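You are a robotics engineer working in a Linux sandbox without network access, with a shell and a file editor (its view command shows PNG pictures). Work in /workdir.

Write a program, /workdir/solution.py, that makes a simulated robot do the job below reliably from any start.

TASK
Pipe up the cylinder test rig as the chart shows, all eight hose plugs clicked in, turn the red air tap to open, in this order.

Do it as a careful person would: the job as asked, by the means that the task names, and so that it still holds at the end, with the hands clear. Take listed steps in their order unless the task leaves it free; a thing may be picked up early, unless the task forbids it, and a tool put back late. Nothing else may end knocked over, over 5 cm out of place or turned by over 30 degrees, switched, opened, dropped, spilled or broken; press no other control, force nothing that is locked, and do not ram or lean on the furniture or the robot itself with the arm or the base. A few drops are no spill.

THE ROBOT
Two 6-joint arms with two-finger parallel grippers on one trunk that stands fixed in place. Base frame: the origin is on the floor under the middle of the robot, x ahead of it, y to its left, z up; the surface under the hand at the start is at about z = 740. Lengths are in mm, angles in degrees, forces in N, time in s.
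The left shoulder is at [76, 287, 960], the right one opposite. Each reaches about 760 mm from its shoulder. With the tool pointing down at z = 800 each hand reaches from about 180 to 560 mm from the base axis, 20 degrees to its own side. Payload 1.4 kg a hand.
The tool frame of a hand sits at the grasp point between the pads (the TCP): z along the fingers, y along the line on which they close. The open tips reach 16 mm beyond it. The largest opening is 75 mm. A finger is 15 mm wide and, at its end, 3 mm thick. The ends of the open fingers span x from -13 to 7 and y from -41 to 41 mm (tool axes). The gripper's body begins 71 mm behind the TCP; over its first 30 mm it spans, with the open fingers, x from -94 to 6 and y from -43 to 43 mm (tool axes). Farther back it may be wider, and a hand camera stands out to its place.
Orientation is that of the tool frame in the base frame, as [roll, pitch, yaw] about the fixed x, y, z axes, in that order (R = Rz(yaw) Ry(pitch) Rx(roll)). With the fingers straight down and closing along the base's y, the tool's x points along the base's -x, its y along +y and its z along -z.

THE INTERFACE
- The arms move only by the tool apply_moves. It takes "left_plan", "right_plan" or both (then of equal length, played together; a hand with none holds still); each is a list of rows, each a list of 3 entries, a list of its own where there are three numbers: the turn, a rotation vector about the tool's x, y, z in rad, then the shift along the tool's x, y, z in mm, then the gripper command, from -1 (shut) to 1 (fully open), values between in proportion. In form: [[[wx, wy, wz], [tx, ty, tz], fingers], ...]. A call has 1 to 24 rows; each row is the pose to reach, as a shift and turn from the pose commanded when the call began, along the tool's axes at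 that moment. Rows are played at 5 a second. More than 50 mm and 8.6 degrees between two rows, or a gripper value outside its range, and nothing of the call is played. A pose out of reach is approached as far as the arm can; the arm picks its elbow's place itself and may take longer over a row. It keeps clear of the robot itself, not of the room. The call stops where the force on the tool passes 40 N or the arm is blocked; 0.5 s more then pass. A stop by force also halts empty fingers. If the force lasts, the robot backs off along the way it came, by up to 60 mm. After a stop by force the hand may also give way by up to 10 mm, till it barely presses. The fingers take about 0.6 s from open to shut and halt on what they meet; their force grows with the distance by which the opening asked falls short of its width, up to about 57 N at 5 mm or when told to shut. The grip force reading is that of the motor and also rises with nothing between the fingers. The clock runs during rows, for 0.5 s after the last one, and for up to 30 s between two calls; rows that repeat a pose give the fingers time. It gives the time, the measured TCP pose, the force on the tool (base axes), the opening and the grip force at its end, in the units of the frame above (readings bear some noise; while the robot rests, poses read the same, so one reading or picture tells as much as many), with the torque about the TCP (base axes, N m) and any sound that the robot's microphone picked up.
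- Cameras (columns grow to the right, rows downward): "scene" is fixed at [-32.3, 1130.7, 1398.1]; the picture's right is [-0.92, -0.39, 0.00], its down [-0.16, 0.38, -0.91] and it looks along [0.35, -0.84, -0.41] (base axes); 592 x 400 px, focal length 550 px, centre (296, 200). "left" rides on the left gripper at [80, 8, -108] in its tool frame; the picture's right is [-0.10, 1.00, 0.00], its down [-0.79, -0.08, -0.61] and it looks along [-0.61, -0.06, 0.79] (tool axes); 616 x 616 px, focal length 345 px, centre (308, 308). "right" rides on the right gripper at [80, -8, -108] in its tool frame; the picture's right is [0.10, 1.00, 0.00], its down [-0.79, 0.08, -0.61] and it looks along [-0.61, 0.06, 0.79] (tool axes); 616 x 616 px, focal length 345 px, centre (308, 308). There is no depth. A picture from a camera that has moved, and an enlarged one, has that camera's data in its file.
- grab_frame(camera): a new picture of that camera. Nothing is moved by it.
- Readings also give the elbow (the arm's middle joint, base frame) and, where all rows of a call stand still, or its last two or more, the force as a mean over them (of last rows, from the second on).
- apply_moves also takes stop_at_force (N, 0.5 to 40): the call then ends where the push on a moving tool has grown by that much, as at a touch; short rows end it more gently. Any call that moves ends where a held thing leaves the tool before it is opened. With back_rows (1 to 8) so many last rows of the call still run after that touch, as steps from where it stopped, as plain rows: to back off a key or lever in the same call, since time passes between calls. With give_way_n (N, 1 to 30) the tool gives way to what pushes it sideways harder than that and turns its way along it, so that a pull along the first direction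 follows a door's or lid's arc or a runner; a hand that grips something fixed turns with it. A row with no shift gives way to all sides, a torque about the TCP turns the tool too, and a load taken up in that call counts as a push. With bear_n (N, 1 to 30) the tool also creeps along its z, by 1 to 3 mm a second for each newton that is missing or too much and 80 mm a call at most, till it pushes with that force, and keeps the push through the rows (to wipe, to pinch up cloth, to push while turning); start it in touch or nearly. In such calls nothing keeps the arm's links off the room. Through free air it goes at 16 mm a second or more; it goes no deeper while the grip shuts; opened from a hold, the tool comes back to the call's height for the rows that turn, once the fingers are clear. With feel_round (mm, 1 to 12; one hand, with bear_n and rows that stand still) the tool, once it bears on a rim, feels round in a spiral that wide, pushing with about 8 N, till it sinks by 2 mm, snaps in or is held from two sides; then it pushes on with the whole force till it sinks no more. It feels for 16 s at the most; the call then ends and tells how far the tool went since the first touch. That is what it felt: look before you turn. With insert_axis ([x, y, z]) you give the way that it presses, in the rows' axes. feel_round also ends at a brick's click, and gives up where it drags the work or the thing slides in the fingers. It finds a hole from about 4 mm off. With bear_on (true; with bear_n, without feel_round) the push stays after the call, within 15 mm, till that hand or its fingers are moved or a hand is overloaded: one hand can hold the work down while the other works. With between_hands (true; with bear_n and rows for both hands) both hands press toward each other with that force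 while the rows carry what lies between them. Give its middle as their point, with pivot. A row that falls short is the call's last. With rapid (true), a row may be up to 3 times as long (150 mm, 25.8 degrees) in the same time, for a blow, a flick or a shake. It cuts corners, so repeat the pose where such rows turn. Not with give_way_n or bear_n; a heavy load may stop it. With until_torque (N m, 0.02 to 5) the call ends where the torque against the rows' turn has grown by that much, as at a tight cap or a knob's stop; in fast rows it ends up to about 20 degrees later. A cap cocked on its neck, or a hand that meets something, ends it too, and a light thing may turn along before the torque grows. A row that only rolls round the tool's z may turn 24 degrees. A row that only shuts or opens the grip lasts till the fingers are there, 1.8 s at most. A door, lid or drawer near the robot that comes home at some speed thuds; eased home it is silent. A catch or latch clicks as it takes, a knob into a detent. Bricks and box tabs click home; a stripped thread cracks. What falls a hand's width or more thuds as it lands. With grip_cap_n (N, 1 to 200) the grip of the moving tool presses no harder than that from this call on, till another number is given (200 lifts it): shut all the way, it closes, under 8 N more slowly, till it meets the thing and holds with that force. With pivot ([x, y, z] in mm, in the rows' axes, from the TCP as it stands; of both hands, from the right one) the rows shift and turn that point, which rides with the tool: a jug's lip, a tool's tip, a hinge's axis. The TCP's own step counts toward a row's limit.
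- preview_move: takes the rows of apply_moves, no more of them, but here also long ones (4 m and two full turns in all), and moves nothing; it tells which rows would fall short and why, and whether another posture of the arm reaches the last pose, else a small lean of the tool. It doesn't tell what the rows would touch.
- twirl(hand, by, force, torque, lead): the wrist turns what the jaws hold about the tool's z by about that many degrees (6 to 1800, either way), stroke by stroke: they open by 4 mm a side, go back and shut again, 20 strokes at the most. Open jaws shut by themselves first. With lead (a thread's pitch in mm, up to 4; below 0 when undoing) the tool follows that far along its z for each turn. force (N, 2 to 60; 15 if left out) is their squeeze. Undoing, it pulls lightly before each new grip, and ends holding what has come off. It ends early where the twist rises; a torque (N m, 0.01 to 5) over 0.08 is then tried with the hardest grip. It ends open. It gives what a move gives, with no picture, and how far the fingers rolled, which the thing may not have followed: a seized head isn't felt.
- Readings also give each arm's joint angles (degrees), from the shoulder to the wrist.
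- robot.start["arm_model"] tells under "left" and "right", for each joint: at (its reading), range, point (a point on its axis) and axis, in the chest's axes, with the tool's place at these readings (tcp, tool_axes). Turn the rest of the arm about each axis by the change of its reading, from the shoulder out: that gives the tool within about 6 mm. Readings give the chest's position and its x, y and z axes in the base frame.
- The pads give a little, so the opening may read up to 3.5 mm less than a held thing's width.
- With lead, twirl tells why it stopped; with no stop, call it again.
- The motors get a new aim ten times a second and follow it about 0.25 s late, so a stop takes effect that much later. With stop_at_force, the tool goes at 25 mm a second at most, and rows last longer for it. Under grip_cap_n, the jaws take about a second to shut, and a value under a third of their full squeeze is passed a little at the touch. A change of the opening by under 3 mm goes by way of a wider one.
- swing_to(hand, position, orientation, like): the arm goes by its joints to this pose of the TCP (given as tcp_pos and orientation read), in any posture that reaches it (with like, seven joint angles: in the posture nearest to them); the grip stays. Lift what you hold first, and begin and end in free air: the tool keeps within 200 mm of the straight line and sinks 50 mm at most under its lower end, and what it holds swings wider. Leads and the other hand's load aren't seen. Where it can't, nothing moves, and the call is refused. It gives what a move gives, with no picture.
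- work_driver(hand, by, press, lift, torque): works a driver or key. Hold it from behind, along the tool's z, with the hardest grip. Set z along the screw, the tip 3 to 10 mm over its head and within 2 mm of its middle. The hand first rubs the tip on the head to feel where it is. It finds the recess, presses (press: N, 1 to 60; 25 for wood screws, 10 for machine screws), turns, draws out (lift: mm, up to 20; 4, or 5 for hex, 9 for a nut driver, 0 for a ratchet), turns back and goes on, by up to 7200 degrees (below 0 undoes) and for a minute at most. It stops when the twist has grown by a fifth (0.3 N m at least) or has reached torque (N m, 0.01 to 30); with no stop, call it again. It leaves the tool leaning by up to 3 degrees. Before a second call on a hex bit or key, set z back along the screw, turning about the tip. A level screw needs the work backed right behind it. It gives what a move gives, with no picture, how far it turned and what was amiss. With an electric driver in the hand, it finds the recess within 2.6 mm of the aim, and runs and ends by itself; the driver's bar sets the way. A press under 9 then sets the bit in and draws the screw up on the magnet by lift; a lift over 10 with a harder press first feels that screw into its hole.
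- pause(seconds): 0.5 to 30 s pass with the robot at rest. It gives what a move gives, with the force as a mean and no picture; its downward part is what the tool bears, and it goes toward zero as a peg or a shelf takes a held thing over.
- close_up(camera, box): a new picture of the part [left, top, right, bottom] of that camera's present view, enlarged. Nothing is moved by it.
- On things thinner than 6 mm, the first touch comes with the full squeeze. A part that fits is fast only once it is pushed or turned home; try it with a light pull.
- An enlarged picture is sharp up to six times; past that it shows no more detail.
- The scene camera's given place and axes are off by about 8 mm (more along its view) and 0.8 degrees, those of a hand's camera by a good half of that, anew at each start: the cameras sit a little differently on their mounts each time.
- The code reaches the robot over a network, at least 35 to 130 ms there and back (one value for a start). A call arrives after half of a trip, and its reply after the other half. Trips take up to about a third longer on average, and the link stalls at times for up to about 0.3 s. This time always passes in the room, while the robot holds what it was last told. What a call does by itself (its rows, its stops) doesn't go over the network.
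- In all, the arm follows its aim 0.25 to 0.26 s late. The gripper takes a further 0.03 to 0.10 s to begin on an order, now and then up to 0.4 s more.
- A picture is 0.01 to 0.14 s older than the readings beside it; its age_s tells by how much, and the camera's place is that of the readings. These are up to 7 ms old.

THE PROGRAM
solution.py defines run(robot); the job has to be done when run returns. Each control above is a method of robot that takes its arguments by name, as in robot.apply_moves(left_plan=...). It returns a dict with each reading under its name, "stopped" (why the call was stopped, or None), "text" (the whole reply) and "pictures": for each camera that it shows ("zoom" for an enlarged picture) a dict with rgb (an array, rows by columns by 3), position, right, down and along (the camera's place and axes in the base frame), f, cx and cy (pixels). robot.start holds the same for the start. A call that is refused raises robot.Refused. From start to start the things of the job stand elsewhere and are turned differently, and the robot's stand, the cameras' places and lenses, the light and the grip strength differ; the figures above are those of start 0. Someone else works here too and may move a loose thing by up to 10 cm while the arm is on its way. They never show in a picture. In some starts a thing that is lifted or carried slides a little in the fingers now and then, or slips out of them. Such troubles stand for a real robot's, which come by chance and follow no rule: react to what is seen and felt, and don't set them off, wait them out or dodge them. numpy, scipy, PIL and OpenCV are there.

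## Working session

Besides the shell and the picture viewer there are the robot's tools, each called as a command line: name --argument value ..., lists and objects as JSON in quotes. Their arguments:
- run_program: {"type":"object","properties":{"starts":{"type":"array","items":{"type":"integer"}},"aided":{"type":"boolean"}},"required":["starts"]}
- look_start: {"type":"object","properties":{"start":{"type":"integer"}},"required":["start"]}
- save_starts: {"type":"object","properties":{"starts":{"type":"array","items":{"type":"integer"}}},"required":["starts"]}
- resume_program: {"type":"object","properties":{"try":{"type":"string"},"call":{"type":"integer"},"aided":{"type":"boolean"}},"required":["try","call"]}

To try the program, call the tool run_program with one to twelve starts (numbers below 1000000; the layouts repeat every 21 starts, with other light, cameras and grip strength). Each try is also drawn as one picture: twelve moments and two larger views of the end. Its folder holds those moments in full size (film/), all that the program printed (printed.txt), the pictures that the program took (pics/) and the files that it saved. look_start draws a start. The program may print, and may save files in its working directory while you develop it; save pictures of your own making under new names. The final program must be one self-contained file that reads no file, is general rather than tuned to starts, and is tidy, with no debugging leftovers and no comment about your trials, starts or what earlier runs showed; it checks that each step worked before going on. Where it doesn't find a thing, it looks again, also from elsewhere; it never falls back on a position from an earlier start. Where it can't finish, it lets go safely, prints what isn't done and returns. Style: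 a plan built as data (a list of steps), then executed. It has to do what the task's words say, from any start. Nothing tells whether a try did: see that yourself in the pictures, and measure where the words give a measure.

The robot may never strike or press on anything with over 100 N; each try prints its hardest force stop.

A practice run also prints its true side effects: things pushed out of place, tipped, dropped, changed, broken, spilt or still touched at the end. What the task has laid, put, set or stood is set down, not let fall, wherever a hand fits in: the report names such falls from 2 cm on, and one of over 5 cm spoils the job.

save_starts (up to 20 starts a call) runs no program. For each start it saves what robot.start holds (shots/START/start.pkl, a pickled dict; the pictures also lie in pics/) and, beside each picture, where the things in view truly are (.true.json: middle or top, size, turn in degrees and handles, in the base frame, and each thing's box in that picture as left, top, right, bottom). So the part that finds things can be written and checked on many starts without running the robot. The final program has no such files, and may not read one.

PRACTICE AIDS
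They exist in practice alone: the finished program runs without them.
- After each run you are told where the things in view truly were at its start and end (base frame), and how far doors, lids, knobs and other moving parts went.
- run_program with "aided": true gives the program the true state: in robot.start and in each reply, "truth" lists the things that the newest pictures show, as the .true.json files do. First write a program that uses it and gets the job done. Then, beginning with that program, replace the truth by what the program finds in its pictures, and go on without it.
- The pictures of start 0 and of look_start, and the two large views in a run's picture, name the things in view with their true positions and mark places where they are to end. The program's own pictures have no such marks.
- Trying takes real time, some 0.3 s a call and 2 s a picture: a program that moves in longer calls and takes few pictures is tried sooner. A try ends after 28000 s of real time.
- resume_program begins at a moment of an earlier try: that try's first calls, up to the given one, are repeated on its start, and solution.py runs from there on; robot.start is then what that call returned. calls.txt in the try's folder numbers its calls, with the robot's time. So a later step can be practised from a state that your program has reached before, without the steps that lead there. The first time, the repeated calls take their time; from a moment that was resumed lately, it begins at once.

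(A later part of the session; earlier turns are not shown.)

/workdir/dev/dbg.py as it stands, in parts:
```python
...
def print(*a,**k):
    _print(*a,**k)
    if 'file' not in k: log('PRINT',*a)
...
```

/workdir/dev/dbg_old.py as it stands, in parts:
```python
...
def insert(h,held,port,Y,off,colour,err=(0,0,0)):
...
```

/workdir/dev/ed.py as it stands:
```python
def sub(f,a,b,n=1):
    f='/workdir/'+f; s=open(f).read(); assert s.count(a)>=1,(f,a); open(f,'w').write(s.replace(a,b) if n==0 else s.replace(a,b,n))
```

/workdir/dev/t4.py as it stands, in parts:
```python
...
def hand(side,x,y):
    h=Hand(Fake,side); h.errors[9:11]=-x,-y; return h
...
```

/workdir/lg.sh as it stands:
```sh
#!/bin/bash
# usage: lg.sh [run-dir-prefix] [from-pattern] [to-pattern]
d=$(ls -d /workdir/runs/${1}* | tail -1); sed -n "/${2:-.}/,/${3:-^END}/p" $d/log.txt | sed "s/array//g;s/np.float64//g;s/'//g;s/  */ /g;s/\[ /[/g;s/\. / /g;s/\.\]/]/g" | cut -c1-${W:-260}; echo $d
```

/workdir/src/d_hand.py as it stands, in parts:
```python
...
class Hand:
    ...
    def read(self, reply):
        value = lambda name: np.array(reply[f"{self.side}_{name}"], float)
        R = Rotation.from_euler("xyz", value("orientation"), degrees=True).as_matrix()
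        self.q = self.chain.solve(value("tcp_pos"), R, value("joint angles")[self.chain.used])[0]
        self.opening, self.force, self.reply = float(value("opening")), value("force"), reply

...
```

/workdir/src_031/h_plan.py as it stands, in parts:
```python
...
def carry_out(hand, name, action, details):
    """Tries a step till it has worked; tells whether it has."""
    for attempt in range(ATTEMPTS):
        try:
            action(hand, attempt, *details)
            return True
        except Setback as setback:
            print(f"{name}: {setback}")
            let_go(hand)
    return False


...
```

```bash
cd /workdir && python3 - <<'E'
import sys; sys.path.insert(0,'dev')
from ed import sub
sub('src/h_plan.py','        except Setback as setback:\n','        except (Setback, hand.robot.Refused, np.linalg.LinAlgError) as setback:\n')
E
cp -r src src_038; for f in src/[a-y]_*.py; do cat $f; echo; echo; done > /tmp/clean.py; python3 - <<'E'
import ast,re
src=open('/tmp/clean.py').read(); t=ast.parse(src)
names=[n.name for n in ast.walk(t) if isinstance(n,(ast.FunctionDef,ast.ClassDef))]
names+=[x.id for n in t.body if isinstance(n,ast.Assign) for tg in n.targets for x in ast.walk(tg) if isinstance(x,ast.Name)]
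print('unused:',[n for n in names if len(re.findall(r'\b'+n+r'\b',src))<2])
E
./mk.sh dev/none.py
```

```text
unused: ['turn_between', 'angle_between', 'run']
```

run_program --starts '[42,43,44,47,48,49,53,55]' --aided true

```text
start 42: the program ran to its end; ended at 572 s after 371 calls; force stops 0; side effects: none; picture: runs/038_start42/film.png
truly, at the start (base frame, mm): yellow air hose middle [432.0, 359.0, 744.0]; yellow hose plug middle [345.0, 400.0, 748.0], turned 81.0 degrees; yellow hose plug middle [337.0, 347.0, 748.0], turned 81.0 degrees; blue air hose middle [396.0, 261.0, 744.0]; blue hose plug middle [305.0, 291.0, 748.0], turned 88.0 degrees; blue hose plug middle [303.0, 237.0, 748.0], turned 88.0 degrees; yellow air hose middle [396.0, -195.0, 744.0]; yellow hose plug middle [318.0, -139.0, 748.0], turned 71.0 degrees; yellow hose plug middle [300.0, -190.0, 748.0], turned 71.0 degrees; blue air hose middle [554.0, -288.0, 744.0]; blue hose plug middle [477.0, -233.0, 748.0], turned 71.0 degrees; blue hose plug middle [459.0, -284.0, 748.0], turned 70.0 degrees; red air tap middle [516.0, -55.0, 796.0], turned to 0.0 degrees (shut 0.0, open -90.0); valve bonnet middle [331.0, -422.0, 767.0], turned 90.0 degrees; valve bonnet middle [394.0, -419.0, 767.0], turned 85.0 degrees
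truly, at the end (base frame, mm): yellow air hose middle [489.0, 124.0, 895.0]; yellow hose plug middle [519.0, 170.0, 806.0], turned 27.0 degrees; yellow hose plug middle [444.0, 85.0, 806.0], turned 133.0 degrees; blue air hose middle [489.0, 149.0, 894.0]; blue hose plug middle [444.0, 175.0, 806.0], turned 26.0 degrees; blue hose plug middle [519.0, 120.0, 806.0], turned 110.0 degrees; yellow air hose middle [444.0, 58.0, 892.0]; yellow hose plug middle [369.0, 35.0, 806.0], turned 148.0 degrees; yellow hose plug middle [519.0, 70.0, 806.0], turned 162.0 degrees; blue air hose middle [444.0, -11.0, 890.0]; blue hose plug middle [369.0, -55.0, 806.0], turned 160.0 degrees; blue hose plug middle [519.0, 20.0, 806.0], turned 179.0 degrees; red air tap middle [519.0, -52.0, 796.0], turned to -90.0 degrees (shut 0.0, open -90.0); valve bonnet middle [331.0, -422.0, 767.0], turned 90.0 degrees; valve bonnet middle [394.0, -419.0, 767.0], turned 85.0 degrees; valve body middle [330.0, -487.0, 764.0], turned -83.0 degrees
truly, parts that move: red air tap turns from 0 (shut) to -90 (open) degrees: 0 at the start, -90 to 0 on the way, -90 at the end
The rig is piped up and the tap is open.

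start 43: the program ran to its end; ended at 609 s after 396 calls; force stops 0; side effects: none; picture: runs/038_start43/film.png
truly, at the start (base frame, mm): yellow air hose middle [467.0, 311.0, 747.0]; yellow hose plug middle [405.0, 384.0, 748.0], turned 56.0 degrees; yellow hose plug middle [379.0, 342.0, 749.0], turned 54.0 degrees; blue air hose middle [398.0, 296.0, 744.0]; blue hose plug middle [309.0, 332.0, 748.0], turned 83.0 degrees; blue hose plug middle [304.0, 279.0, 748.0], turned 84.0 degrees; yellow air hose middle [389.0, -146.0, 744.0]; yellow hose plug middle [294.0, -136.0, 748.0], turned 100.0 degrees; yellow hose plug middle [303.0, -189.0, 748.0], turned 100.0 degrees; blue air hose middle [426.0, -258.0, 744.0]; blue hose plug middle [331.0, -256.0, 748.0], turned 105.0 degrees; blue hose plug middle [345.0, -308.0, 748.0], turned 105.0 degrees; red air tap middle [516.0, -55.0, 796.0], turned to 0.0 degrees (shut 0.0, open -90.0); valve bonnet middle [331.0, -422.0, 767.0], turned 90.0 degrees; valve bonnet middle [394.0, -419.0, 767.0], turned 85.0 degrees; piping chart middle [679.0, 62.0, 873.0], turned -89.0 degrees
truly, at the end (base frame, mm): yellow air hose middle [489.0, 124.0, 896.0]; yellow hose plug middle [519.0, 170.0, 806.0], turned 27.0 degrees; yellow hose plug middle [444.0, 85.0, 806.0], turned 131.0 degrees; blue air hose middle [489.0, 149.0, 895.0]; blue hose plug middle [444.0, 175.0, 806.0], turned 28.0 degrees; blue hose plug middle [519.0, 120.0, 806.0], turned 114.0 degrees; yellow air hose middle [444.0, 58.0, 892.0]; yellow hose plug middle [369.0, 35.0, 806.0], turned 148.0 degrees; yellow hose plug middle [519.0, 70.0, 806.0], turned 158.0 degrees; blue air hose middle [443.0, -10.0, 890.0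]; blue hose plug middle [369.0, -55.0, 806.0], turned 159.0 degrees; blue hose plug middle [519.0, 20.0, 806.0], turned -163.0 degrees; red air tap middle [519.0, -52.0, 796.0], turned to -90.0 degrees (shut 0.0, open -90.0); valve bonnet middle [331.0, -422.0, 767.0], turned 90.0 degrees; valve bonnet middle [394.0, -419.0, 767.0], turned 85.0 degrees; valve body middle [330.0, -487.0, 764.0], turned -83.0 degrees
truly, parts that move: red air tap turns from 0 (shut) to -90 (open) degrees: 0 at the start, -90 to 0 on the way, -90 at the end
The rig is piped up and the tap is open.

start 44: the program ran to its end; ended at 533 s after 354 calls; force stops 0; side effects: none; picture: runs/038_start44/film.png
truly, at the start (base frame, mm): yellow air hose middle [380.0, 282.0, 744.0]; yellow hose plug middle [287.0, 306.0, 748.0], turned 92.0 degrees; yellow hose plug middle [289.0, 252.0, 748.0], turned 92.0 degrees; blue air hose middle [334.0, 180.0, 744.0]; blue hose plug middle [240.0, 195.0, 748.0], turned 97.0 degrees; blue hose plug middle [247.0, 141.0, 748.0], turned 97.0 degrees; yellow air hose middle [374.0, -263.0, 744.0]; yellow hose plug middle [284.0, -232.0, 748.0], turned 88.0 degrees; yellow hose plug middle [281.0, -286.0, 748.0], turned 87.0 degrees; blue air hose middle [482.0, -416.0, 744.0]; blue hose plug middle [410.0, -353.0, 748.0], turned 65.0 degrees; blue hose plug middle [387.0, -401.0, 748.0], turned 64.0 degrees; red air tap middle [466.0, -155.0, 796.0], turned to 0.0 degrees (shut 0.0, open -90.0); blue t-shirt middle [218.0, 553.0, 766.0], its own corners (two of the hem, then the upper outer ends) [[329.0, 500.0, 742.0], [207.0, 477.0, 742.0], [311.0, 623.0, 751.0], [305.0, 425.0, 741.0]], the middle of its top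 edge [117.0, 519.0, 743.0], 17% lying open; piping chart middle [624.0, -40.0, 873.0], turned -91.0 degrees; folded green t-shirt middle [527.0, 541.0, 769.0], turned -89.0 degrees
truly, at the end (base frame, mm): yellow air hose middle [438.0, 24.0, 896.0]; yellow hose plug middle [469.0, 70.0, 806.0], turned 24.0 degrees; yellow hose plug middle [394.0, -15.0, 806.0], turned 127.0 degrees; blue air hose middle [439.0, 49.0, 894.0]; blue hose plug middle [394.0, 75.0, 806.0], turned 26.0 degrees; blue hose plug middle [469.0, 20.0, 806.0], turned 107.0 degrees; yellow air hose middle [395.0, -42.0, 892.0]; yellow hose plug middle [320.0, -65.0, 807.0], turned 148.0 degrees; yellow hose plug middle [469.0, -30.0, 806.0], turned 159.0 degrees; blue air hose middle [395.0, -111.0, 890.0]; blue hose plug middle [320.0, -154.0, 806.0], turned 160.0 degrees; blue hose plug middle [469.0, -80.0, 806.0], turned 179.0 degrees; red air tap middle [469.0, -152.0, 796.0], turned to -90.0 degrees (shut 0.0, open -90.0); valve bonnet middle [281.0, -522.0, 767.0], turned 90.0 degrees; valve bonnet middle [344.0, -519.0, 767.0], turned 85.0 degrees; valve bonnet middle [404.0, -522.0, 767.0], turned 92.0 degrees
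truly, parts that move: red air tap turns from 0 (shut) to -90 (open) degrees: 0 at the start, -90 to 0 on the way, -90 at the end
The rig is piped up and the tap is open.

start 47: the program ran to its end; ended at 545 s after 374 calls; force stops 0; side effects: none; picture: runs/038_start47/film.png
truly, at the start (base frame, mm): yellow air hose middle [451.0, 242.0, 744.0]; yellow hose plug middle [357.0, 260.0, 748.0], turned 96.0 degrees; yellow hose plug middle [362.0, 206.0, 748.0], turned 95.0 degrees; blue air hose middle [457.0, 115.0, 744.0]; blue hose plug middle [365.0, 139.0, 748.0], turned 92.0 degrees; blue hose plug middle [367.0, 85.0, 748.0], turned 92.0 degrees; yellow air hose middle [500.0, -334.0, 744.0]; yellow hose plug middle [424.0, -275.0, 748.0], turned 69.0 degrees; yellow hose plug middle [405.0, -325.0, 748.0], turned 68.0 degrees; blue air hose middle [521.0, -436.0, 744.0]; blue hose plug middle [431.0, -405.0, 748.0], turned 87.0 degrees; blue hose plug middle [428.0, -459.0, 748.0], turned 87.0 degrees; red air tap middle [566.0, -205.0, 796.0], turned to 0.0 degrees (shut 0.0, open -90.0); blue t-shirt middle [318.0, 503.0, 766.0], its own corners (two of the hem, then the upper outer ends) [[429.0, 450.0, 742.0], [307.0, 427.0, 742.0], [411.0, 573.0, 751.0], [405.0, 375.0, 741.0]], the middle of its top edge [217.0, 469.0, 743.0], 17% lying open
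truly, at the end (base frame, mm): yellow air hose middle [535.0, -16.0, 896.0]; yellow hose plug middle [569.0, 20.0, 806.0], turned 28.0 degrees; yellow hose plug middle [494.0, -65.0, 806.0], turned 120.0 degrees; blue air hose middle [544.0, -10.0, 891.0]; blue hose plug middle [494.0, 25.0, 806.0], turned 25.0 degrees; blue hose plug middle [569.0, -30.0, 806.0], turned 99.0 degrees; yellow air hose middle [495.0, -92.0, 892.0]; yellow hose plug middle [419.0, -115.0, 806.0], turned 148.0 degrees; yellow hose plug middle [569.0, -80.0, 806.0], turned 167.0 degrees; blue air hose middle [493.0, -161.0, 890.0]; blue hose plug middle [419.0, -205.0, 806.0], turned 159.0 degrees; blue hose plug middle [569.0, -130.0, 806.0], turned -167.0 degrees; red air tap middle [569.0, -202.0, 796.0], turned to -90.0 degrees (shut 0.0, open -90.0); blue t-shirt middle [318.0, 503.0, 766.0], its own corners (two of the hem, then the upper outer ends) [[429.0, 450.0, 742.0], [307.0, 427.0, 742.0], [411.0, 573.0, 751.0], [405.0, 375.0, 741.0]], the middle of its top edge [217.0, 469.0, 743.0], 17% lying open; valve bonnet middle [381.0, -572.0, 767.0], turned 90.0 degrees; valve bonnet middle [444.0, -569.0, 767.0], turned 85.0 degrees
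truly, parts that move: red air tap turns from 0 (shut) to -90 (open) degrees: 0 at the start, -90 to 0 on the way, -90 at the end
The rig is piped up and the tap is open.

start 48: the program ran to its end; ended at 780 s after 449 calls; force stops 0; side effects: none; picture: runs/038_start48/film.png
truly, at the start (base frame, mm): yellow air hose middle [441.0, 338.0, 744.0]; yellow hose plug middle [363.0, 392.0, 748.0], turned 73.0 degrees; yellow hose plug middle [345.0, 341.0, 748.0], turned 71.0 degrees; blue air hose middle [530.0, 331.0, 746.0]; blue hose plug middle [435.0, 326.0, 749.0], turned 108.0 degrees; blue hose plug middle [453.0, 274.0, 748.0], turned 110.0 degrees; yellow air hose middle [434.0, -129.0, 744.0]; yellow hose plug middle [337.0, -133.0, 748.0], turned 110.0 degrees; yellow hose plug middle [356.0, -183.0, 748.0], turned 110.0 degrees; blue air hose middle [565.0, -208.0, 744.0]; blue hose plug middle [470.0, -216.0, 748.0], turned 111.0 degrees; blue hose plug middle [490.0, -267.0, 748.0], turned 111.0 degrees; red air tap middle [566.0, -55.0, 796.0], turned to 0.0 degrees (shut 0.0, open -90.0); valve bonnet middle [381.0, -422.0, 767.0], turned 90.0 degrees; valve bonnet middle [444.0, -420.0, 767.0], turned 85.0 degrees
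truly, at the end (base frame, mm): yellow air hose middle [539.0, 124.0, 895.0]; yellow hose plug middle [569.0, 170.0, 806.0], turned 27.0 degrees; yellow hose plug middle [494.0, 85.0, 806.0], turned 132.0 degrees; blue air hose middle [538.0, 148.0, 894.0]; blue hose plug middle [494.0, 175.0, 806.0], turned 26.0 degrees; blue hose plug middle [569.0, 120.0, 807.0], turned 93.0 degrees; yellow air hose middle [441.0, -245.0, 754.0]; yellow hose plug middle [348.0, -206.0, 749.0], turned 86.0 degrees; yellow hose plug middle [351.0, -276.0, 748.0], turned 92.0 degrees; blue air hose middle [565.0, -208.0, 744.0]; blue hose plug middle [471.0, -217.0, 748.0], turned 111.0 degrees; blue hose plug middle [490.0, -267.0, 748.0], turned 111.0 degrees; red air tap middle [566.0, -55.0, 796.0], turned to 0.0 degrees (shut 0.0, open -90.0); valve bonnet middle [381.0, -422.0, 767.0], turned 90.0 degrees; valve body middle [380.0, -487.0, 764.0], turned -83.0 degrees; valve bonnet middle [444.0, -420.0, 767.0], turned 85.0 degrees
truly, parts that move: red air tap turns from 0 (shut) to -90 (open) degrees: 0 at the start, 0 to 0 on the way, 0 at the end
yellow hose into D: the fingers don't get round the yellow plug
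yellow hose into D: the fingers don't get round the yellow plug
yellow hose into D: the fingers don't get round the yellow plug
yellow hose into D: the fingers don't get round the yellow plug
yellow hose into D: the fingers don't get round the yellow plug
yellow hose into D: the fingers don't get round the yellow plug
yellow hose into D: the fingers don't get round the yellow plug
yellow hose into D: the fingers don't get round the yellow plug
yellow hose into D: the fingers don't get round the yellow plug
yellow hose into D: the fingers don't get round the yellow plug
yellow hose into D: the fingers don't get round the yellow plug
yellow hose into D: the fingers don't get round the yellow plug
Not done: yellow hose into D; yellow hose into 3; blue hose into C; blue hose into 4; check the plugs; open the air tap; take the hand clear

start 49: the program ran to its end; ended at 1058 s after 680 calls; force stops 0; side effects: none; picture: runs/038_start49/film.png
truly, at the start (base frame, mm): yellow air hose middle [461.0, 260.0, 745.0]; yellow hose plug middle [370.0, 290.0, 748.0], turned 89.0 degrees; yellow hose plug middle [369.0, 234.0, 748.0], turned 89.0 degrees; blue air hose middle [346.0, 225.0, 744.0]; blue hose plug middle [251.0, 226.0, 748.0], turned 106.0 degrees; blue hose plug middle [265.0, 174.0, 748.0], turned 106.0 degrees; yellow air hose middle [389.0, -242.0, 744.0]; yellow hose plug middle [298.0, -215.0, 748.0], turned 90.0 degrees; yellow hose plug middle [298.0, -269.0, 748.0], turned 90.0 degrees; blue air hose middle [423.0, -395.0, 744.0]; blue hose plug middle [329.0, -384.0, 748.0], turned 100.0 degrees; blue hose plug middle [338.0, -437.0, 748.0], turned 100.0 degrees; red air tap middle [466.0, -155.0, 796.0], turned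 to 0.0 degrees (shut 0.0, open -90.0); piping chart middle [640.0, -42.0, 873.0], turned -91.0 degrees; valve bonnet middle [281.0, -522.0, 767.0], turned 90.0 degrees; valve bonnet middle [344.0, -519.0, 767.0], turned 85.0 degrees
truly, at the end (base frame, mm): yellow air hose middle [403.0, 42.0, 859.0]; yellow hose plug middle [394.0, 97.0, 808.0], turned 148.0 degrees; yellow hose plug middle [394.0, -15.0, 806.0], turned 153.0 degrees; blue air hose middle [443.0, 51.0, 892.0]; blue hose plug middle [394.0, 75.0, 806.0], turned 32.0 degrees; blue hose plug middle [469.0, 20.0, 806.0], turned 66.0 degrees; yellow air hose middle [389.0, -242.0, 744.0]; yellow hose plug middle [298.0, -215.0, 748.0], turned 90.0 degrees; yellow hose plug middle [298.0, -269.0, 748.0], turned 90.0 degrees; blue air hose middle [423.0, -395.0, 744.0]; blue hose plug middle [329.0, -384.0, 748.0], turned 100.0 degrees; blue hose plug middle [338.0, -437.0, 748.0], turned 100.0 degrees; red air tap middle [466.0, -155.0, 796.0], turned to 0.0 degrees (shut 0.0, open -90.0); valve bonnet middle [281.0, -522.0, 767.0], turned 90.0 degrees; valve bonnet middle [344.0, -519.0, 767.0], turned 85.0 degrees; blue t-shirt middle [218.0, 553.0, 766.0], its own corners (two of the hem, then the upper outer ends) [[329.0, 500.0, 742.0], [207.0, 477.0, 742.0], [311.0, 623.0, 751.0], [305.0, 425.0, 741.0]], the middle of its top edge [117.0, 519.0, 743.0], 17% lying open
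truly, parts that move: red air tap turns from 0 (shut) to -90 (open) degrees: 0 at the start, 0 to 0 on the way, 0 at the end
yellow hose into 1: the left hand can't reach there
yellow hose into 1: the free yellow plug isn't to be seen
yellow hose into 1: the free yellow plug isn't to be seen
yellow hose into 1: the free yellow plug isn't to be seen
yellow hose into 1: the yellow plug is no longer where it was seen
yellow hose into 1: the free yellow plug isn't to be seen
yellow hose into 1: the free yellow plug isn't to be seen
yellow hose into 1: the yellow plug is no longer where it was seen
yellow hose into 1: the free yellow plug isn't to be seen
yellow hose into 1: the free yellow plug isn't to be seen
yellow hose into 1: the free yellow plug isn't to be seen
yellow hose into 1: the free yellow plug isn't to be seen
Not done: yellow hose into 1; make room; find the rig; yellow hose into D; yellow hose into 3; blue hose into C; blue hose into 4; check the plugs; open the air tap; take the hand clear

start 53: the program ran to its end; ended at 762 s after 474 calls; force stops 0; side effects: none; picture: runs/038_start53/film.png
truly, at the start (base frame, mm): yellow air hose middle [503.0, 202.0, 744.0]; yellow hose plug middle [410.0, 223.0, 748.0], turned 94.0 degrees; yellow hose plug middle [413.0, 170.0, 748.0], turned 93.0 degrees; blue air hose middle [391.0, 152.0, 750.0]; blue hose plug middle [324.0, 213.0, 748.0], turned 58.0 degrees; blue hose plug middle [295.0, 168.0, 748.0], turned 58.0 degrees; yellow air hose middle [501.0, -278.0, 744.0]; yellow hose plug middle [410.0, -247.0, 748.0], turned 88.0 degrees; yellow hose plug middle [408.0, -301.0, 748.0], turned 87.0 degrees; blue air hose middle [518.0, -409.0, 744.0]; blue hose plug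 middle [426.0, -387.0, 748.0], turned 93.0 degrees; blue hose plug middle [428.0, -441.0, 748.0], turned 93.0 degrees; red air tap middle [516.0, -155.0, 796.0], turned to 0.0 degrees (shut 0.0, open -90.0); blue t-shirt middle [268.0, 553.0, 766.0], its own corners (two of the hem, then the upper outer ends) [[379.0, 500.0, 742.0], [257.0, 477.0, 742.0], [361.0, 623.0, 751.0], [355.0, 425.0, 741.0]], the middle of its top edge [167.0, 519.0, 743.0], 17% lying open; valve bonnet middle [331.0, -522.0, 767.0], turned 90.0 degrees; folded green t-shirt middle [577.0, 541.0, 769.0], turned -89.0 degrees
truly, at the end (base frame, mm): yellow air hose middle [488.0, 27.0, 895.0]; yellow hose plug middle [519.0, 70.0, 806.0], turned 39.0 degrees; yellow hose plug middle [444.0, -15.0, 806.0], turned 126.0 degrees; blue air hose middle [511.0, 53.0, 872.0]; blue hose plug middle [445.0, 75.0, 806.0], turned 26.0 degrees; blue hose plug middle [519.0, 20.0, 806.0], turned 96.0 degrees; yellow air hose middle [445.0, -42.0, 892.0]; yellow hose plug middle [369.0, -65.0, 806.0], turned 148.0 degrees; yellow hose plug middle [519.0, -30.0, 806.0], turned 158.0 degrees; blue air hose middle [443.0, -110.0, 890.0]; blue hose plug middle [369.0, -155.0, 806.0], turned 160.0 degrees; blue hose plug middle [519.0, -80.0, 806.0], turned -165.0 degrees; red air tap middle [519.0, -152.0, 796.0], turned to -90.0 degrees (shut 0.0, open -90.0); valve bonnet middle [331.0, -522.0, 767.0], turned 90.0 degrees; blue t-shirt middle [268.0, 553.0, 766.0], its own corners (two of the hem, then the upper outer ends) [[379.0, 500.0, 742.0], [257.0, 477.0, 742.0], [361.0, 623.0, 751.0], [355.0, 425.0, 741.0]], the middle of its top edge [167.0, 519.0, 743.0], 17% lying open; valve bonnet middle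 [394.0, -519.0, 767.0], turned 85.0 degrees
truly, parts that move: red air tap turns from 0 (shut) to -90 (open) degrees: 0 at the start, -90 to 0 on the way, -90 at the end
The rig is piped up and the tap is open.

start 55: the program ran to its end; ended at 553 s after 359 calls; force stops 0; side effects: none; picture: runs/038_start55/film.png
truly, at the start (base frame, mm): yellow air hose middle [427.0, 269.0, 744.0]; yellow hose plug middle [333.0, 284.0, 748.0], turned 97.0 degrees; yellow hose plug middle [340.0, 231.0, 748.0], turned 97.0 degrees; blue air hose middle [503.0, 150.0, 744.0]; blue hose plug middle [419.0, 193.0, 748.0], turned 77.0 degrees; blue hose plug middle [407.0, 141.0, 748.0], turned 77.0 degrees; yellow air hose middle [434.0, -285.0, 744.0]; yellow hose plug middle [353.0, -234.0, 748.0], turned 74.0 degrees; yellow hose plug middle [338.0, -286.0, 748.0], turned 74.0 degrees; blue air hose middle [502.0, -393.0, 744.0]; blue hose plug middle [416.0, -351.0, 748.0], turned 80.0 degrees; blue hose plug middle [407.0, -404.0, 748.0], turned 80.0 degrees; red air tap middle [516.0, -155.0, 796.0], turned to 0.0 degrees (shut 0.0, open -90.0); blue t-shirt middle [268.0, 553.0, 766.0], its own corners (two of the hem, then the upper outer ends) [[379.0, 500.0, 742.0], [257.0, 477.0, 742.0], [361.0, 623.0, 751.0], [355.0, 425.0, 741.0]], the middle of its top edge [167.0, 519.0, 743.0], 17% lying open; folded green t-shirt middle [577.0, 541.0, 769.0], turned -89.0 degrees; valve bonnet middle [331.0, -522.0, 767.0], turned 90.0 degrees
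truly, at the end (base frame, mm): yellow air hose middle [482.0, 34.0, 895.0]; yellow hose plug middle [519.0, 70.0, 806.0], turned 23.0 degrees; yellow hose plug middle [444.0, -15.0, 806.0], turned 127.0 degrees; blue air hose middle [492.0, 40.0, 891.0]; blue hose plug middle [444.0, 75.0, 806.0], turned 25.0 degrees; blue hose plug middle [519.0, 20.0, 806.0], turned 93.0 degrees; yellow air hose middle [445.0, -42.0, 892.0]; yellow hose plug middle [369.0, -65.0, 806.0], turned 148.0 degrees; yellow hose plug middle [519.0, -30.0, 806.0], turned 161.0 degrees; blue air hose middle [444.0, -111.0, 890.0]; blue hose plug middle [369.0, -155.0, 806.0], turned 160.0 degrees; blue hose plug middle [519.0, -80.0, 806.0], turned -180.0 degrees; red air tap middle [519.0, -152.0, 796.0], turned to -90.0 degrees (shut 0.0, open -90.0); valve bonnet middle [331.0, -522.0, 767.0], turned 90.0 degrees; valve bonnet middle [394.0, -519.0, 767.0], turned 85.0 degrees; valve bonnet middle [454.0, -522.0, 767.0], turned 92.0 degrees
truly, parts that move: red air tap turns from 0 (shut) to -90 (open) degrees: 0 at the start, -90 to 0 on the way, -90 at the end
The rig is piped up and the tap is open.
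```

```bash
cd /workdir; W=230 ./lg.sh 038_start48 'STEP find the rig right' | grep -v -E 'heard|heldfit' | head -42
```

```text
STEP find the rig right #152 t223
 travel #155 t236 [-167.1 116.5 870.4][-0 45 -0] F[1 0 1] op75.0 cpu0.2
 travel #157 t240 [-123.8 29.5 867.8][60 45 0] F[2 1 -1] op75.0 cpu0.4
 travel #159 t243 [-106.6 70.3 945.7][55 17 -1] F[-8 -6 -3] op75.0 cpu0.3
 travel #161 t247 [-185.6 65.5 869.7][25 49 -0] F[4 4 -1] op75.0 cpu0.3
STEP yellow hose into D right #162 t247
 travel #163 t250 [-246.9 -161.6 997.7][-1 -3 -2] F[3 1 -0] op75.0 cpu0.2
 travel #165 t257 [-272.9 -165.4 1015.8][-2 18 -4] F[3 0 2] op75.0 cpu0.2
 survey #166 open True covered False False [[-219.7 -142.3 747.7] az20 t89 s0.81 d[-6.7 -14.3 -0.3] Ty110t90, [-238.2 -92 747.8] az21 t89 s0.78 d[-6.2 -14 -0.2] Ty110t90] other [([-104., -174]), ([-85., -223])]
 no grip
 travel #168 t268 [-221.5 -86.4 802.6][21 -14 -0] F[-3 -2 -0] op26.8 cpu0.3
 loose #170 [[-249.8 -88.1 747 ] az21 t87 s0.56 d[-17.8 -10.1 -1 ] Ty110t90]
PRINT yellow hose into D: the fingers dont get round the yellow plug
 let_go at #175 t274 [-244.8 -85.8 763.5][21 -12 0] F[1 -0 2] op0.0 grip -1.0 missed [([-245 , -86.2, 760.4])]
 released #179 t279 [-235 -82.6 835 ][21 -12 0] F[3 2 -2] op27.0
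 travel #180 t281 [-241.5 -157.4 1001.6][-1 -2 -1] F[3 1 -1] op27.0 cpu0.2
 travel #183 t290 [-273.9 -166.9 1014.6][-2 18 -4] F[2 1 1] op75.0 cpu0.1
 survey #184 open True covered False False [[-239.3 -92.4 747.6] az20 t90 s0.81 d[-7.3 -14.4 -0.4] Ty110t90, [-220.5 -142.7 747.8] az20 t89 s0.78 d[-7.5 -14.7 -0.2] Ty110t90] other [([-105., -174]), ([-87., -223])]
 no grip
 travel #186 t300 [-220.7 -85.3 802.7][20 -14 0] F[-2 -2 1] op27.2 cpu0.2
 loose #188 [[-250 -88.2 746.5] az20 t87 s0.57 d[-18 -10.2 -1.5] Ty110t90]
 travel #190 t304 [-247.3 -88.7 805.8][20 -3 -0] F[3 1 -1] op20.2 cpu0.3
 took #194 t310 [-248.5 -88 787.7][20 -2 -0] F[0 -1 -2] op12.8 [-2.6 -0 12.7] a84.8 b0.0
 travel #196 t313 [-211.5 -176.3 852.1][0 -5 0] F[-3 -1 -0] op12.8 cpu0.3
 released #203 t323 [-226.3 -145.2 830.6][0 -6 0] F[1 -1 -1] op26.8
 laid
 travel #204 t325 [-243 -158.2 1000.8][-1 -3 -1] F[0 -0 -2] op26.8 cpu0.2
 travel #207 t334 [-270.4 -164.6 1014.5][-2 18 -4] F[2 -1 2] op75.0 cpu0.2
 survey #208 open True covered False True [[-209.4 -178.1 749.1] az-15 t85 s0.75 d[5.6 -12.1 1.1] Ty76t90, [-209.8 -144.3 748.8] az-2 t86 s0.75 d[5.2 -10.3 0.8] Ty89t88] other [([-67., -224]), ([-105., -172])]
 travel #210 t342 [-185.6 -147.4 800.3][-2 -23 0] F[-4 -1 -0] op26.5 cpu0.2
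 loose #212 [[-234.4 -152.7 747.8] az-2 t85 s0.52 d[-19.4 13.3 -0.2] Ty76t90]
PRINT yellow hose into D: the fingers dont get round the yellow plug
 let_go at #217 t349 [-226.9 -152.9 761.3][-1 -22 0] F[-3 -1 1] op0.0 grip -1.0 missed [([-227.3, -152.9, 759.6])]
 released #221 t354 [-206.1 -153.1 828 ][-1 -22 0] F[0 0 -2] op27.0
 travel #222 t356 [-241 -156 1002][-1 -3 -1] F[3 0 0] op27.0 cpu0.2
 travel #225 t366 [-268.2 -163.5 1015 ][-2 18 -4] F[3 1 2] op74.8 cpu0.2
 survey #226 open True covered False True [[-209.3 -145 748.8] az-1 t84 s0.75 d[5.7 -11 0.8] Ty89t88, [-209.9 -179.1 748.7] az-15 t87 s0.73 d[5.1 -13.1 0.7] Ty76t90] other [([-86., -221]), ([-67., -224])]
 travel #228 t376 [-185.7 -147.1 799.7][-1 -21 -0] F[-4 -0 0] op27.0 cpu0.2
 loose #230 [[-234 -151.9 748.6] az-0 t83 s0.53 d[-19 14.1 0.6] Ty76t90]
PRINT yellow hose into D: the fingers dont get round the yellow plug
 let_go at #234 t382 [-227.7 -152.2 760.7][0 -20 0] F[-2 -1 0] op0.0 grip -1.0 missed [([-227.3, -152.9, 759.6]), ([-227.5, -151.9, 760.7])]
 released #238 t386 [-211.2 -153 828 ][0 -20 0] F[1 1 -2] op27.0
```

```bash
cd /workdir && W=230 ./lg.sh 038_start49 'STEP yellow hose into B' | grep -v -E 'heard|heldfit' | head -60
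```

```text
STEP yellow hose into B left #225 t341
 travel #226 t345 [-173.8 379.9 1000.5][-2 -2 -1] F[-1 -1 -2] op26.6 cpu0.2
 travel #229 t354 [-168 377.9 1005.7][-3 26 0] F[2 0 2] op74.6 cpu0.2
 survey #230 open True covered False False [[-112.9 289.8 748 ] az-92 t79 s0.84 d[0.1 -0.2 -1 ] Ty5t80, [-29.8 282.3 747.4] az-100 t81 s0.78 d[2.2 0.3 -2.6] Ty-9t71] other []
 no grip
 travel #232 t366 [-113.5 312.1 799.5][-91 26 -0] F[-1 0 2] op27.4 cpu0.3
 loose #234 [[-113.5 290.1 748.3] az-91 t79 s0.87 d[-0.5 0.1 -0.7] Ty5t80]
 took #238 t373 [-117.3 294.1 790.3][-90 25 -0] F[0 1 -2] op14.6 [-1.5 0 15.4] a105.1 b-0.0
 travel #240 t380 [-113 351.1 854.3][-1 15 -1] F[0 -1 2] op14.6 cpu0.4
 released #247 t389 [-160.4 328 828.1][0 14 1] F[-1 -1 -4] op26.6
 laid
 travel #248 t391 [-168.9 381.8 995.7][-2 -2 -1] F[-1 -1 -2] op26.6 cpu0.2
 travel #251 t400 [-168.7 375.7 1005.6][-2 25 0] F[2 0 -0] op74.6 cpu0.2
 survey #252 open True covered False False [[-139.9 332.6 747.5] az-55 t87 s0.83 d[1.1 -0.4 -0.5] Ty35t89, [14.2 324 747.6] az-117 t85 s0.81 d[2.2 0 -1.4] Ty-29t82] other []
 no grip
 travel #254 t412 [-139.4 328.3 802.9][-55 -2 -0] F[-3 0 0] op27.4 cpu0.3
 loose #256 [[-140.7 334.6 748.2] az-55 t88 s0.86 d[0.3 1.6 0.2] Ty35t89]
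 took #260 t418 [-139.3 334.4 789.5][-55 -4 -0] F[-1 -1 -2] op13.0 [-1.8 -0 12.3] a85.2 b-0.0
 travel #262 t423 [-150 367.4 852.7][-1 -4 -1] F[3 -1 -0] op13.0 cpu0.3
 released #269 t432 [-166.7 345.8 830 ][0 -5 1] F[0 -0 -3] op26.9
 laid
 travel #270 t434 [-168.5 380.7 999.4][-3 -2 -1] F[-0 -0 -3] op26.9 cpu0.2
 travel #273 t443 [-167.6 378.8 1005.8][-3 26 0] F[1 -0 -1] op74.8 cpu0.2
 survey #274 open True covered False False [[-154.9 339.1 748.5] az-56 t87 s0.84 d[0.1 0.1 0.5] Ty34t88, [19.5 293.2 746.6] az-138 t78 s0.77 d[0.5 0.2 -2.4] Ty-42t74] other []
 no grip
 travel #276 t458 [1.6 288.6 803 ][43 3 -4] F[-3 0 1] op26.6 cpu0.3
 loose #278 [[19.3 293.5 750 ] az-141 t74 s0.74 d[0.3 0.5 1 ] Ty-42t74]
 travel #279 t461 [3 280.8 800.9][39 14 0] F[0 0 -1] op26.6 cpu0.3
 took #285 t468 [9 289.7 785.6][39 13 1] F[0 -1 -3] op14.6 [-2.4 -0 11.6] a-60.2 b-0.0
 lift 160 #285 t468 [9 289.7 785.6][39 13 1] F[0 -1 -3] op14.6
 travel #288 t482 [-94.5 330.5 947.1][-90 54 1] F[4 0 -0] op14.6 cpu0.4
 released #295 t493 [-130 348.8 815.4][-89 30 -0] F[-1 -1 -2] op26.6
 laid
 travel #296 t497 [-171.8 379.4 999.7][-3 -2 -1] F[-2 1 -2] op26.6 cpu0.2
 travel #299 t506 [-166.3 377.9 1005.1][-3 26 -0] F[2 1 2] op74.6 cpu0.2
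 travel #301 t513 [-171.8 307.5 995.6][-2 -3 -1] F[-2 1 -2] op74.6 cpu0.2
 travel #303 t520 [-168.2 304.3 1005.1][-3 25 -1] F[2 0 2] op74.6 cpu0.2
 travel #305 t528 [-171.9 431.3 995.8][-2 -2 -0] F[-5 -2 -3] op74.6 cpu0.2
 travel #307 t533 [-167.1 432.7 1009.7][-3 26 1] F[2 1 1] op74.6 cpu0.2
 survey #308 open False covered False False [[-130.2 291.9 749.1] az-157 t90 s0.85 d[-0.2 -0.1 1.1] Ty117t92] other [([46., 124])]
 travel #311 t548 [-148.5 286.1 798.9][-156 -14 -0] F[-0 1 1] op27.4 cpu0.3
 loose #313 [[-130.1 292.2 748.6] az-155 t92 s0.86 d[-0.1 0.2 0.6] Ty117t92]
 took #319 t556 [-137.4 292.9 788 ][-155 -16 -1] F[-1 0 -1] op13.0 [-3.2 -0 11.6] a74.8 b-0.0
 lift 160 #319 t556 [-137.4 292.9 788 ][-155 -16 -1] F[-1 0 -1] op13.0
 travel #322 t566 [-110.9 352.9 945.7][-0 9 -0] F[-3 1 -0] op13.0 cpu0.3
 released #329 t576 [-111.6 325.8 829.6][0 -15 -0] F[0 -1 -2] op26.8
 laid
 travel #330 t578 [-167.9 377.6 1000.6][-3 -1 -1] F[3 -1 1] op26.8 cpu0.2
 travel #333 t585 [-168.9 378 1007.2][-2 26 -0] F[1 1 2] op75.0 cpu0.2
 survey #334 open True covered False False [[-145.1 330.8 747.4] az-12 t88 s0.88 d[0.9 -0.2 -0.6] Ty-102t90, [-12.8 424.3 747.8] az-177 t90 s0.81 d[-1.8 1.3 0.8] Ty-87t90] other []
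 no grip
 travel #336 t594 [-20.3 425.7 802.8][3 -1 0] F[-5 0 1] op27.0 cpu0.2
 loose #338 [[-11.1 424.1 749.4] az-177 t89 s0.85 d[-0.1 1.1 2.4] Ty-87t90]
 took #342 t600 [-19.8 424 786.8][3 -2 -0] F[-5 0 -2] op14.5 [-1.2 -0 11.1] a-90.0 b-0.0
 travel #344 t612 [-142.2 396.9 851.9][-119 0 1] F[3 0 0] op14.5 cpu0.3
 released #351 t621 [-130.8 365.7 830.8][-120 -0 -0] F[-0 0 -3] op27.5
 laid
 travel #352 t626 [-168.6 379.4 997.6][-3 -2 -1] F[1 -0 -1] op27.5 cpu0.3
 travel #355 t633 [-168.6 378 1007.4][-3 25 0] F[2 0 1] op75.0 cpu0.2
 survey #356 open True covered False False [[-129.2 355.5 748.4] az71 t90 s0.76 d[-0.2 -0.5 1.4] Ty161t90, [-170.7 495.3 748.3] az-113 t89 s0.69 d[-1.7 0.3 0.3] Ty151t89] other []
```

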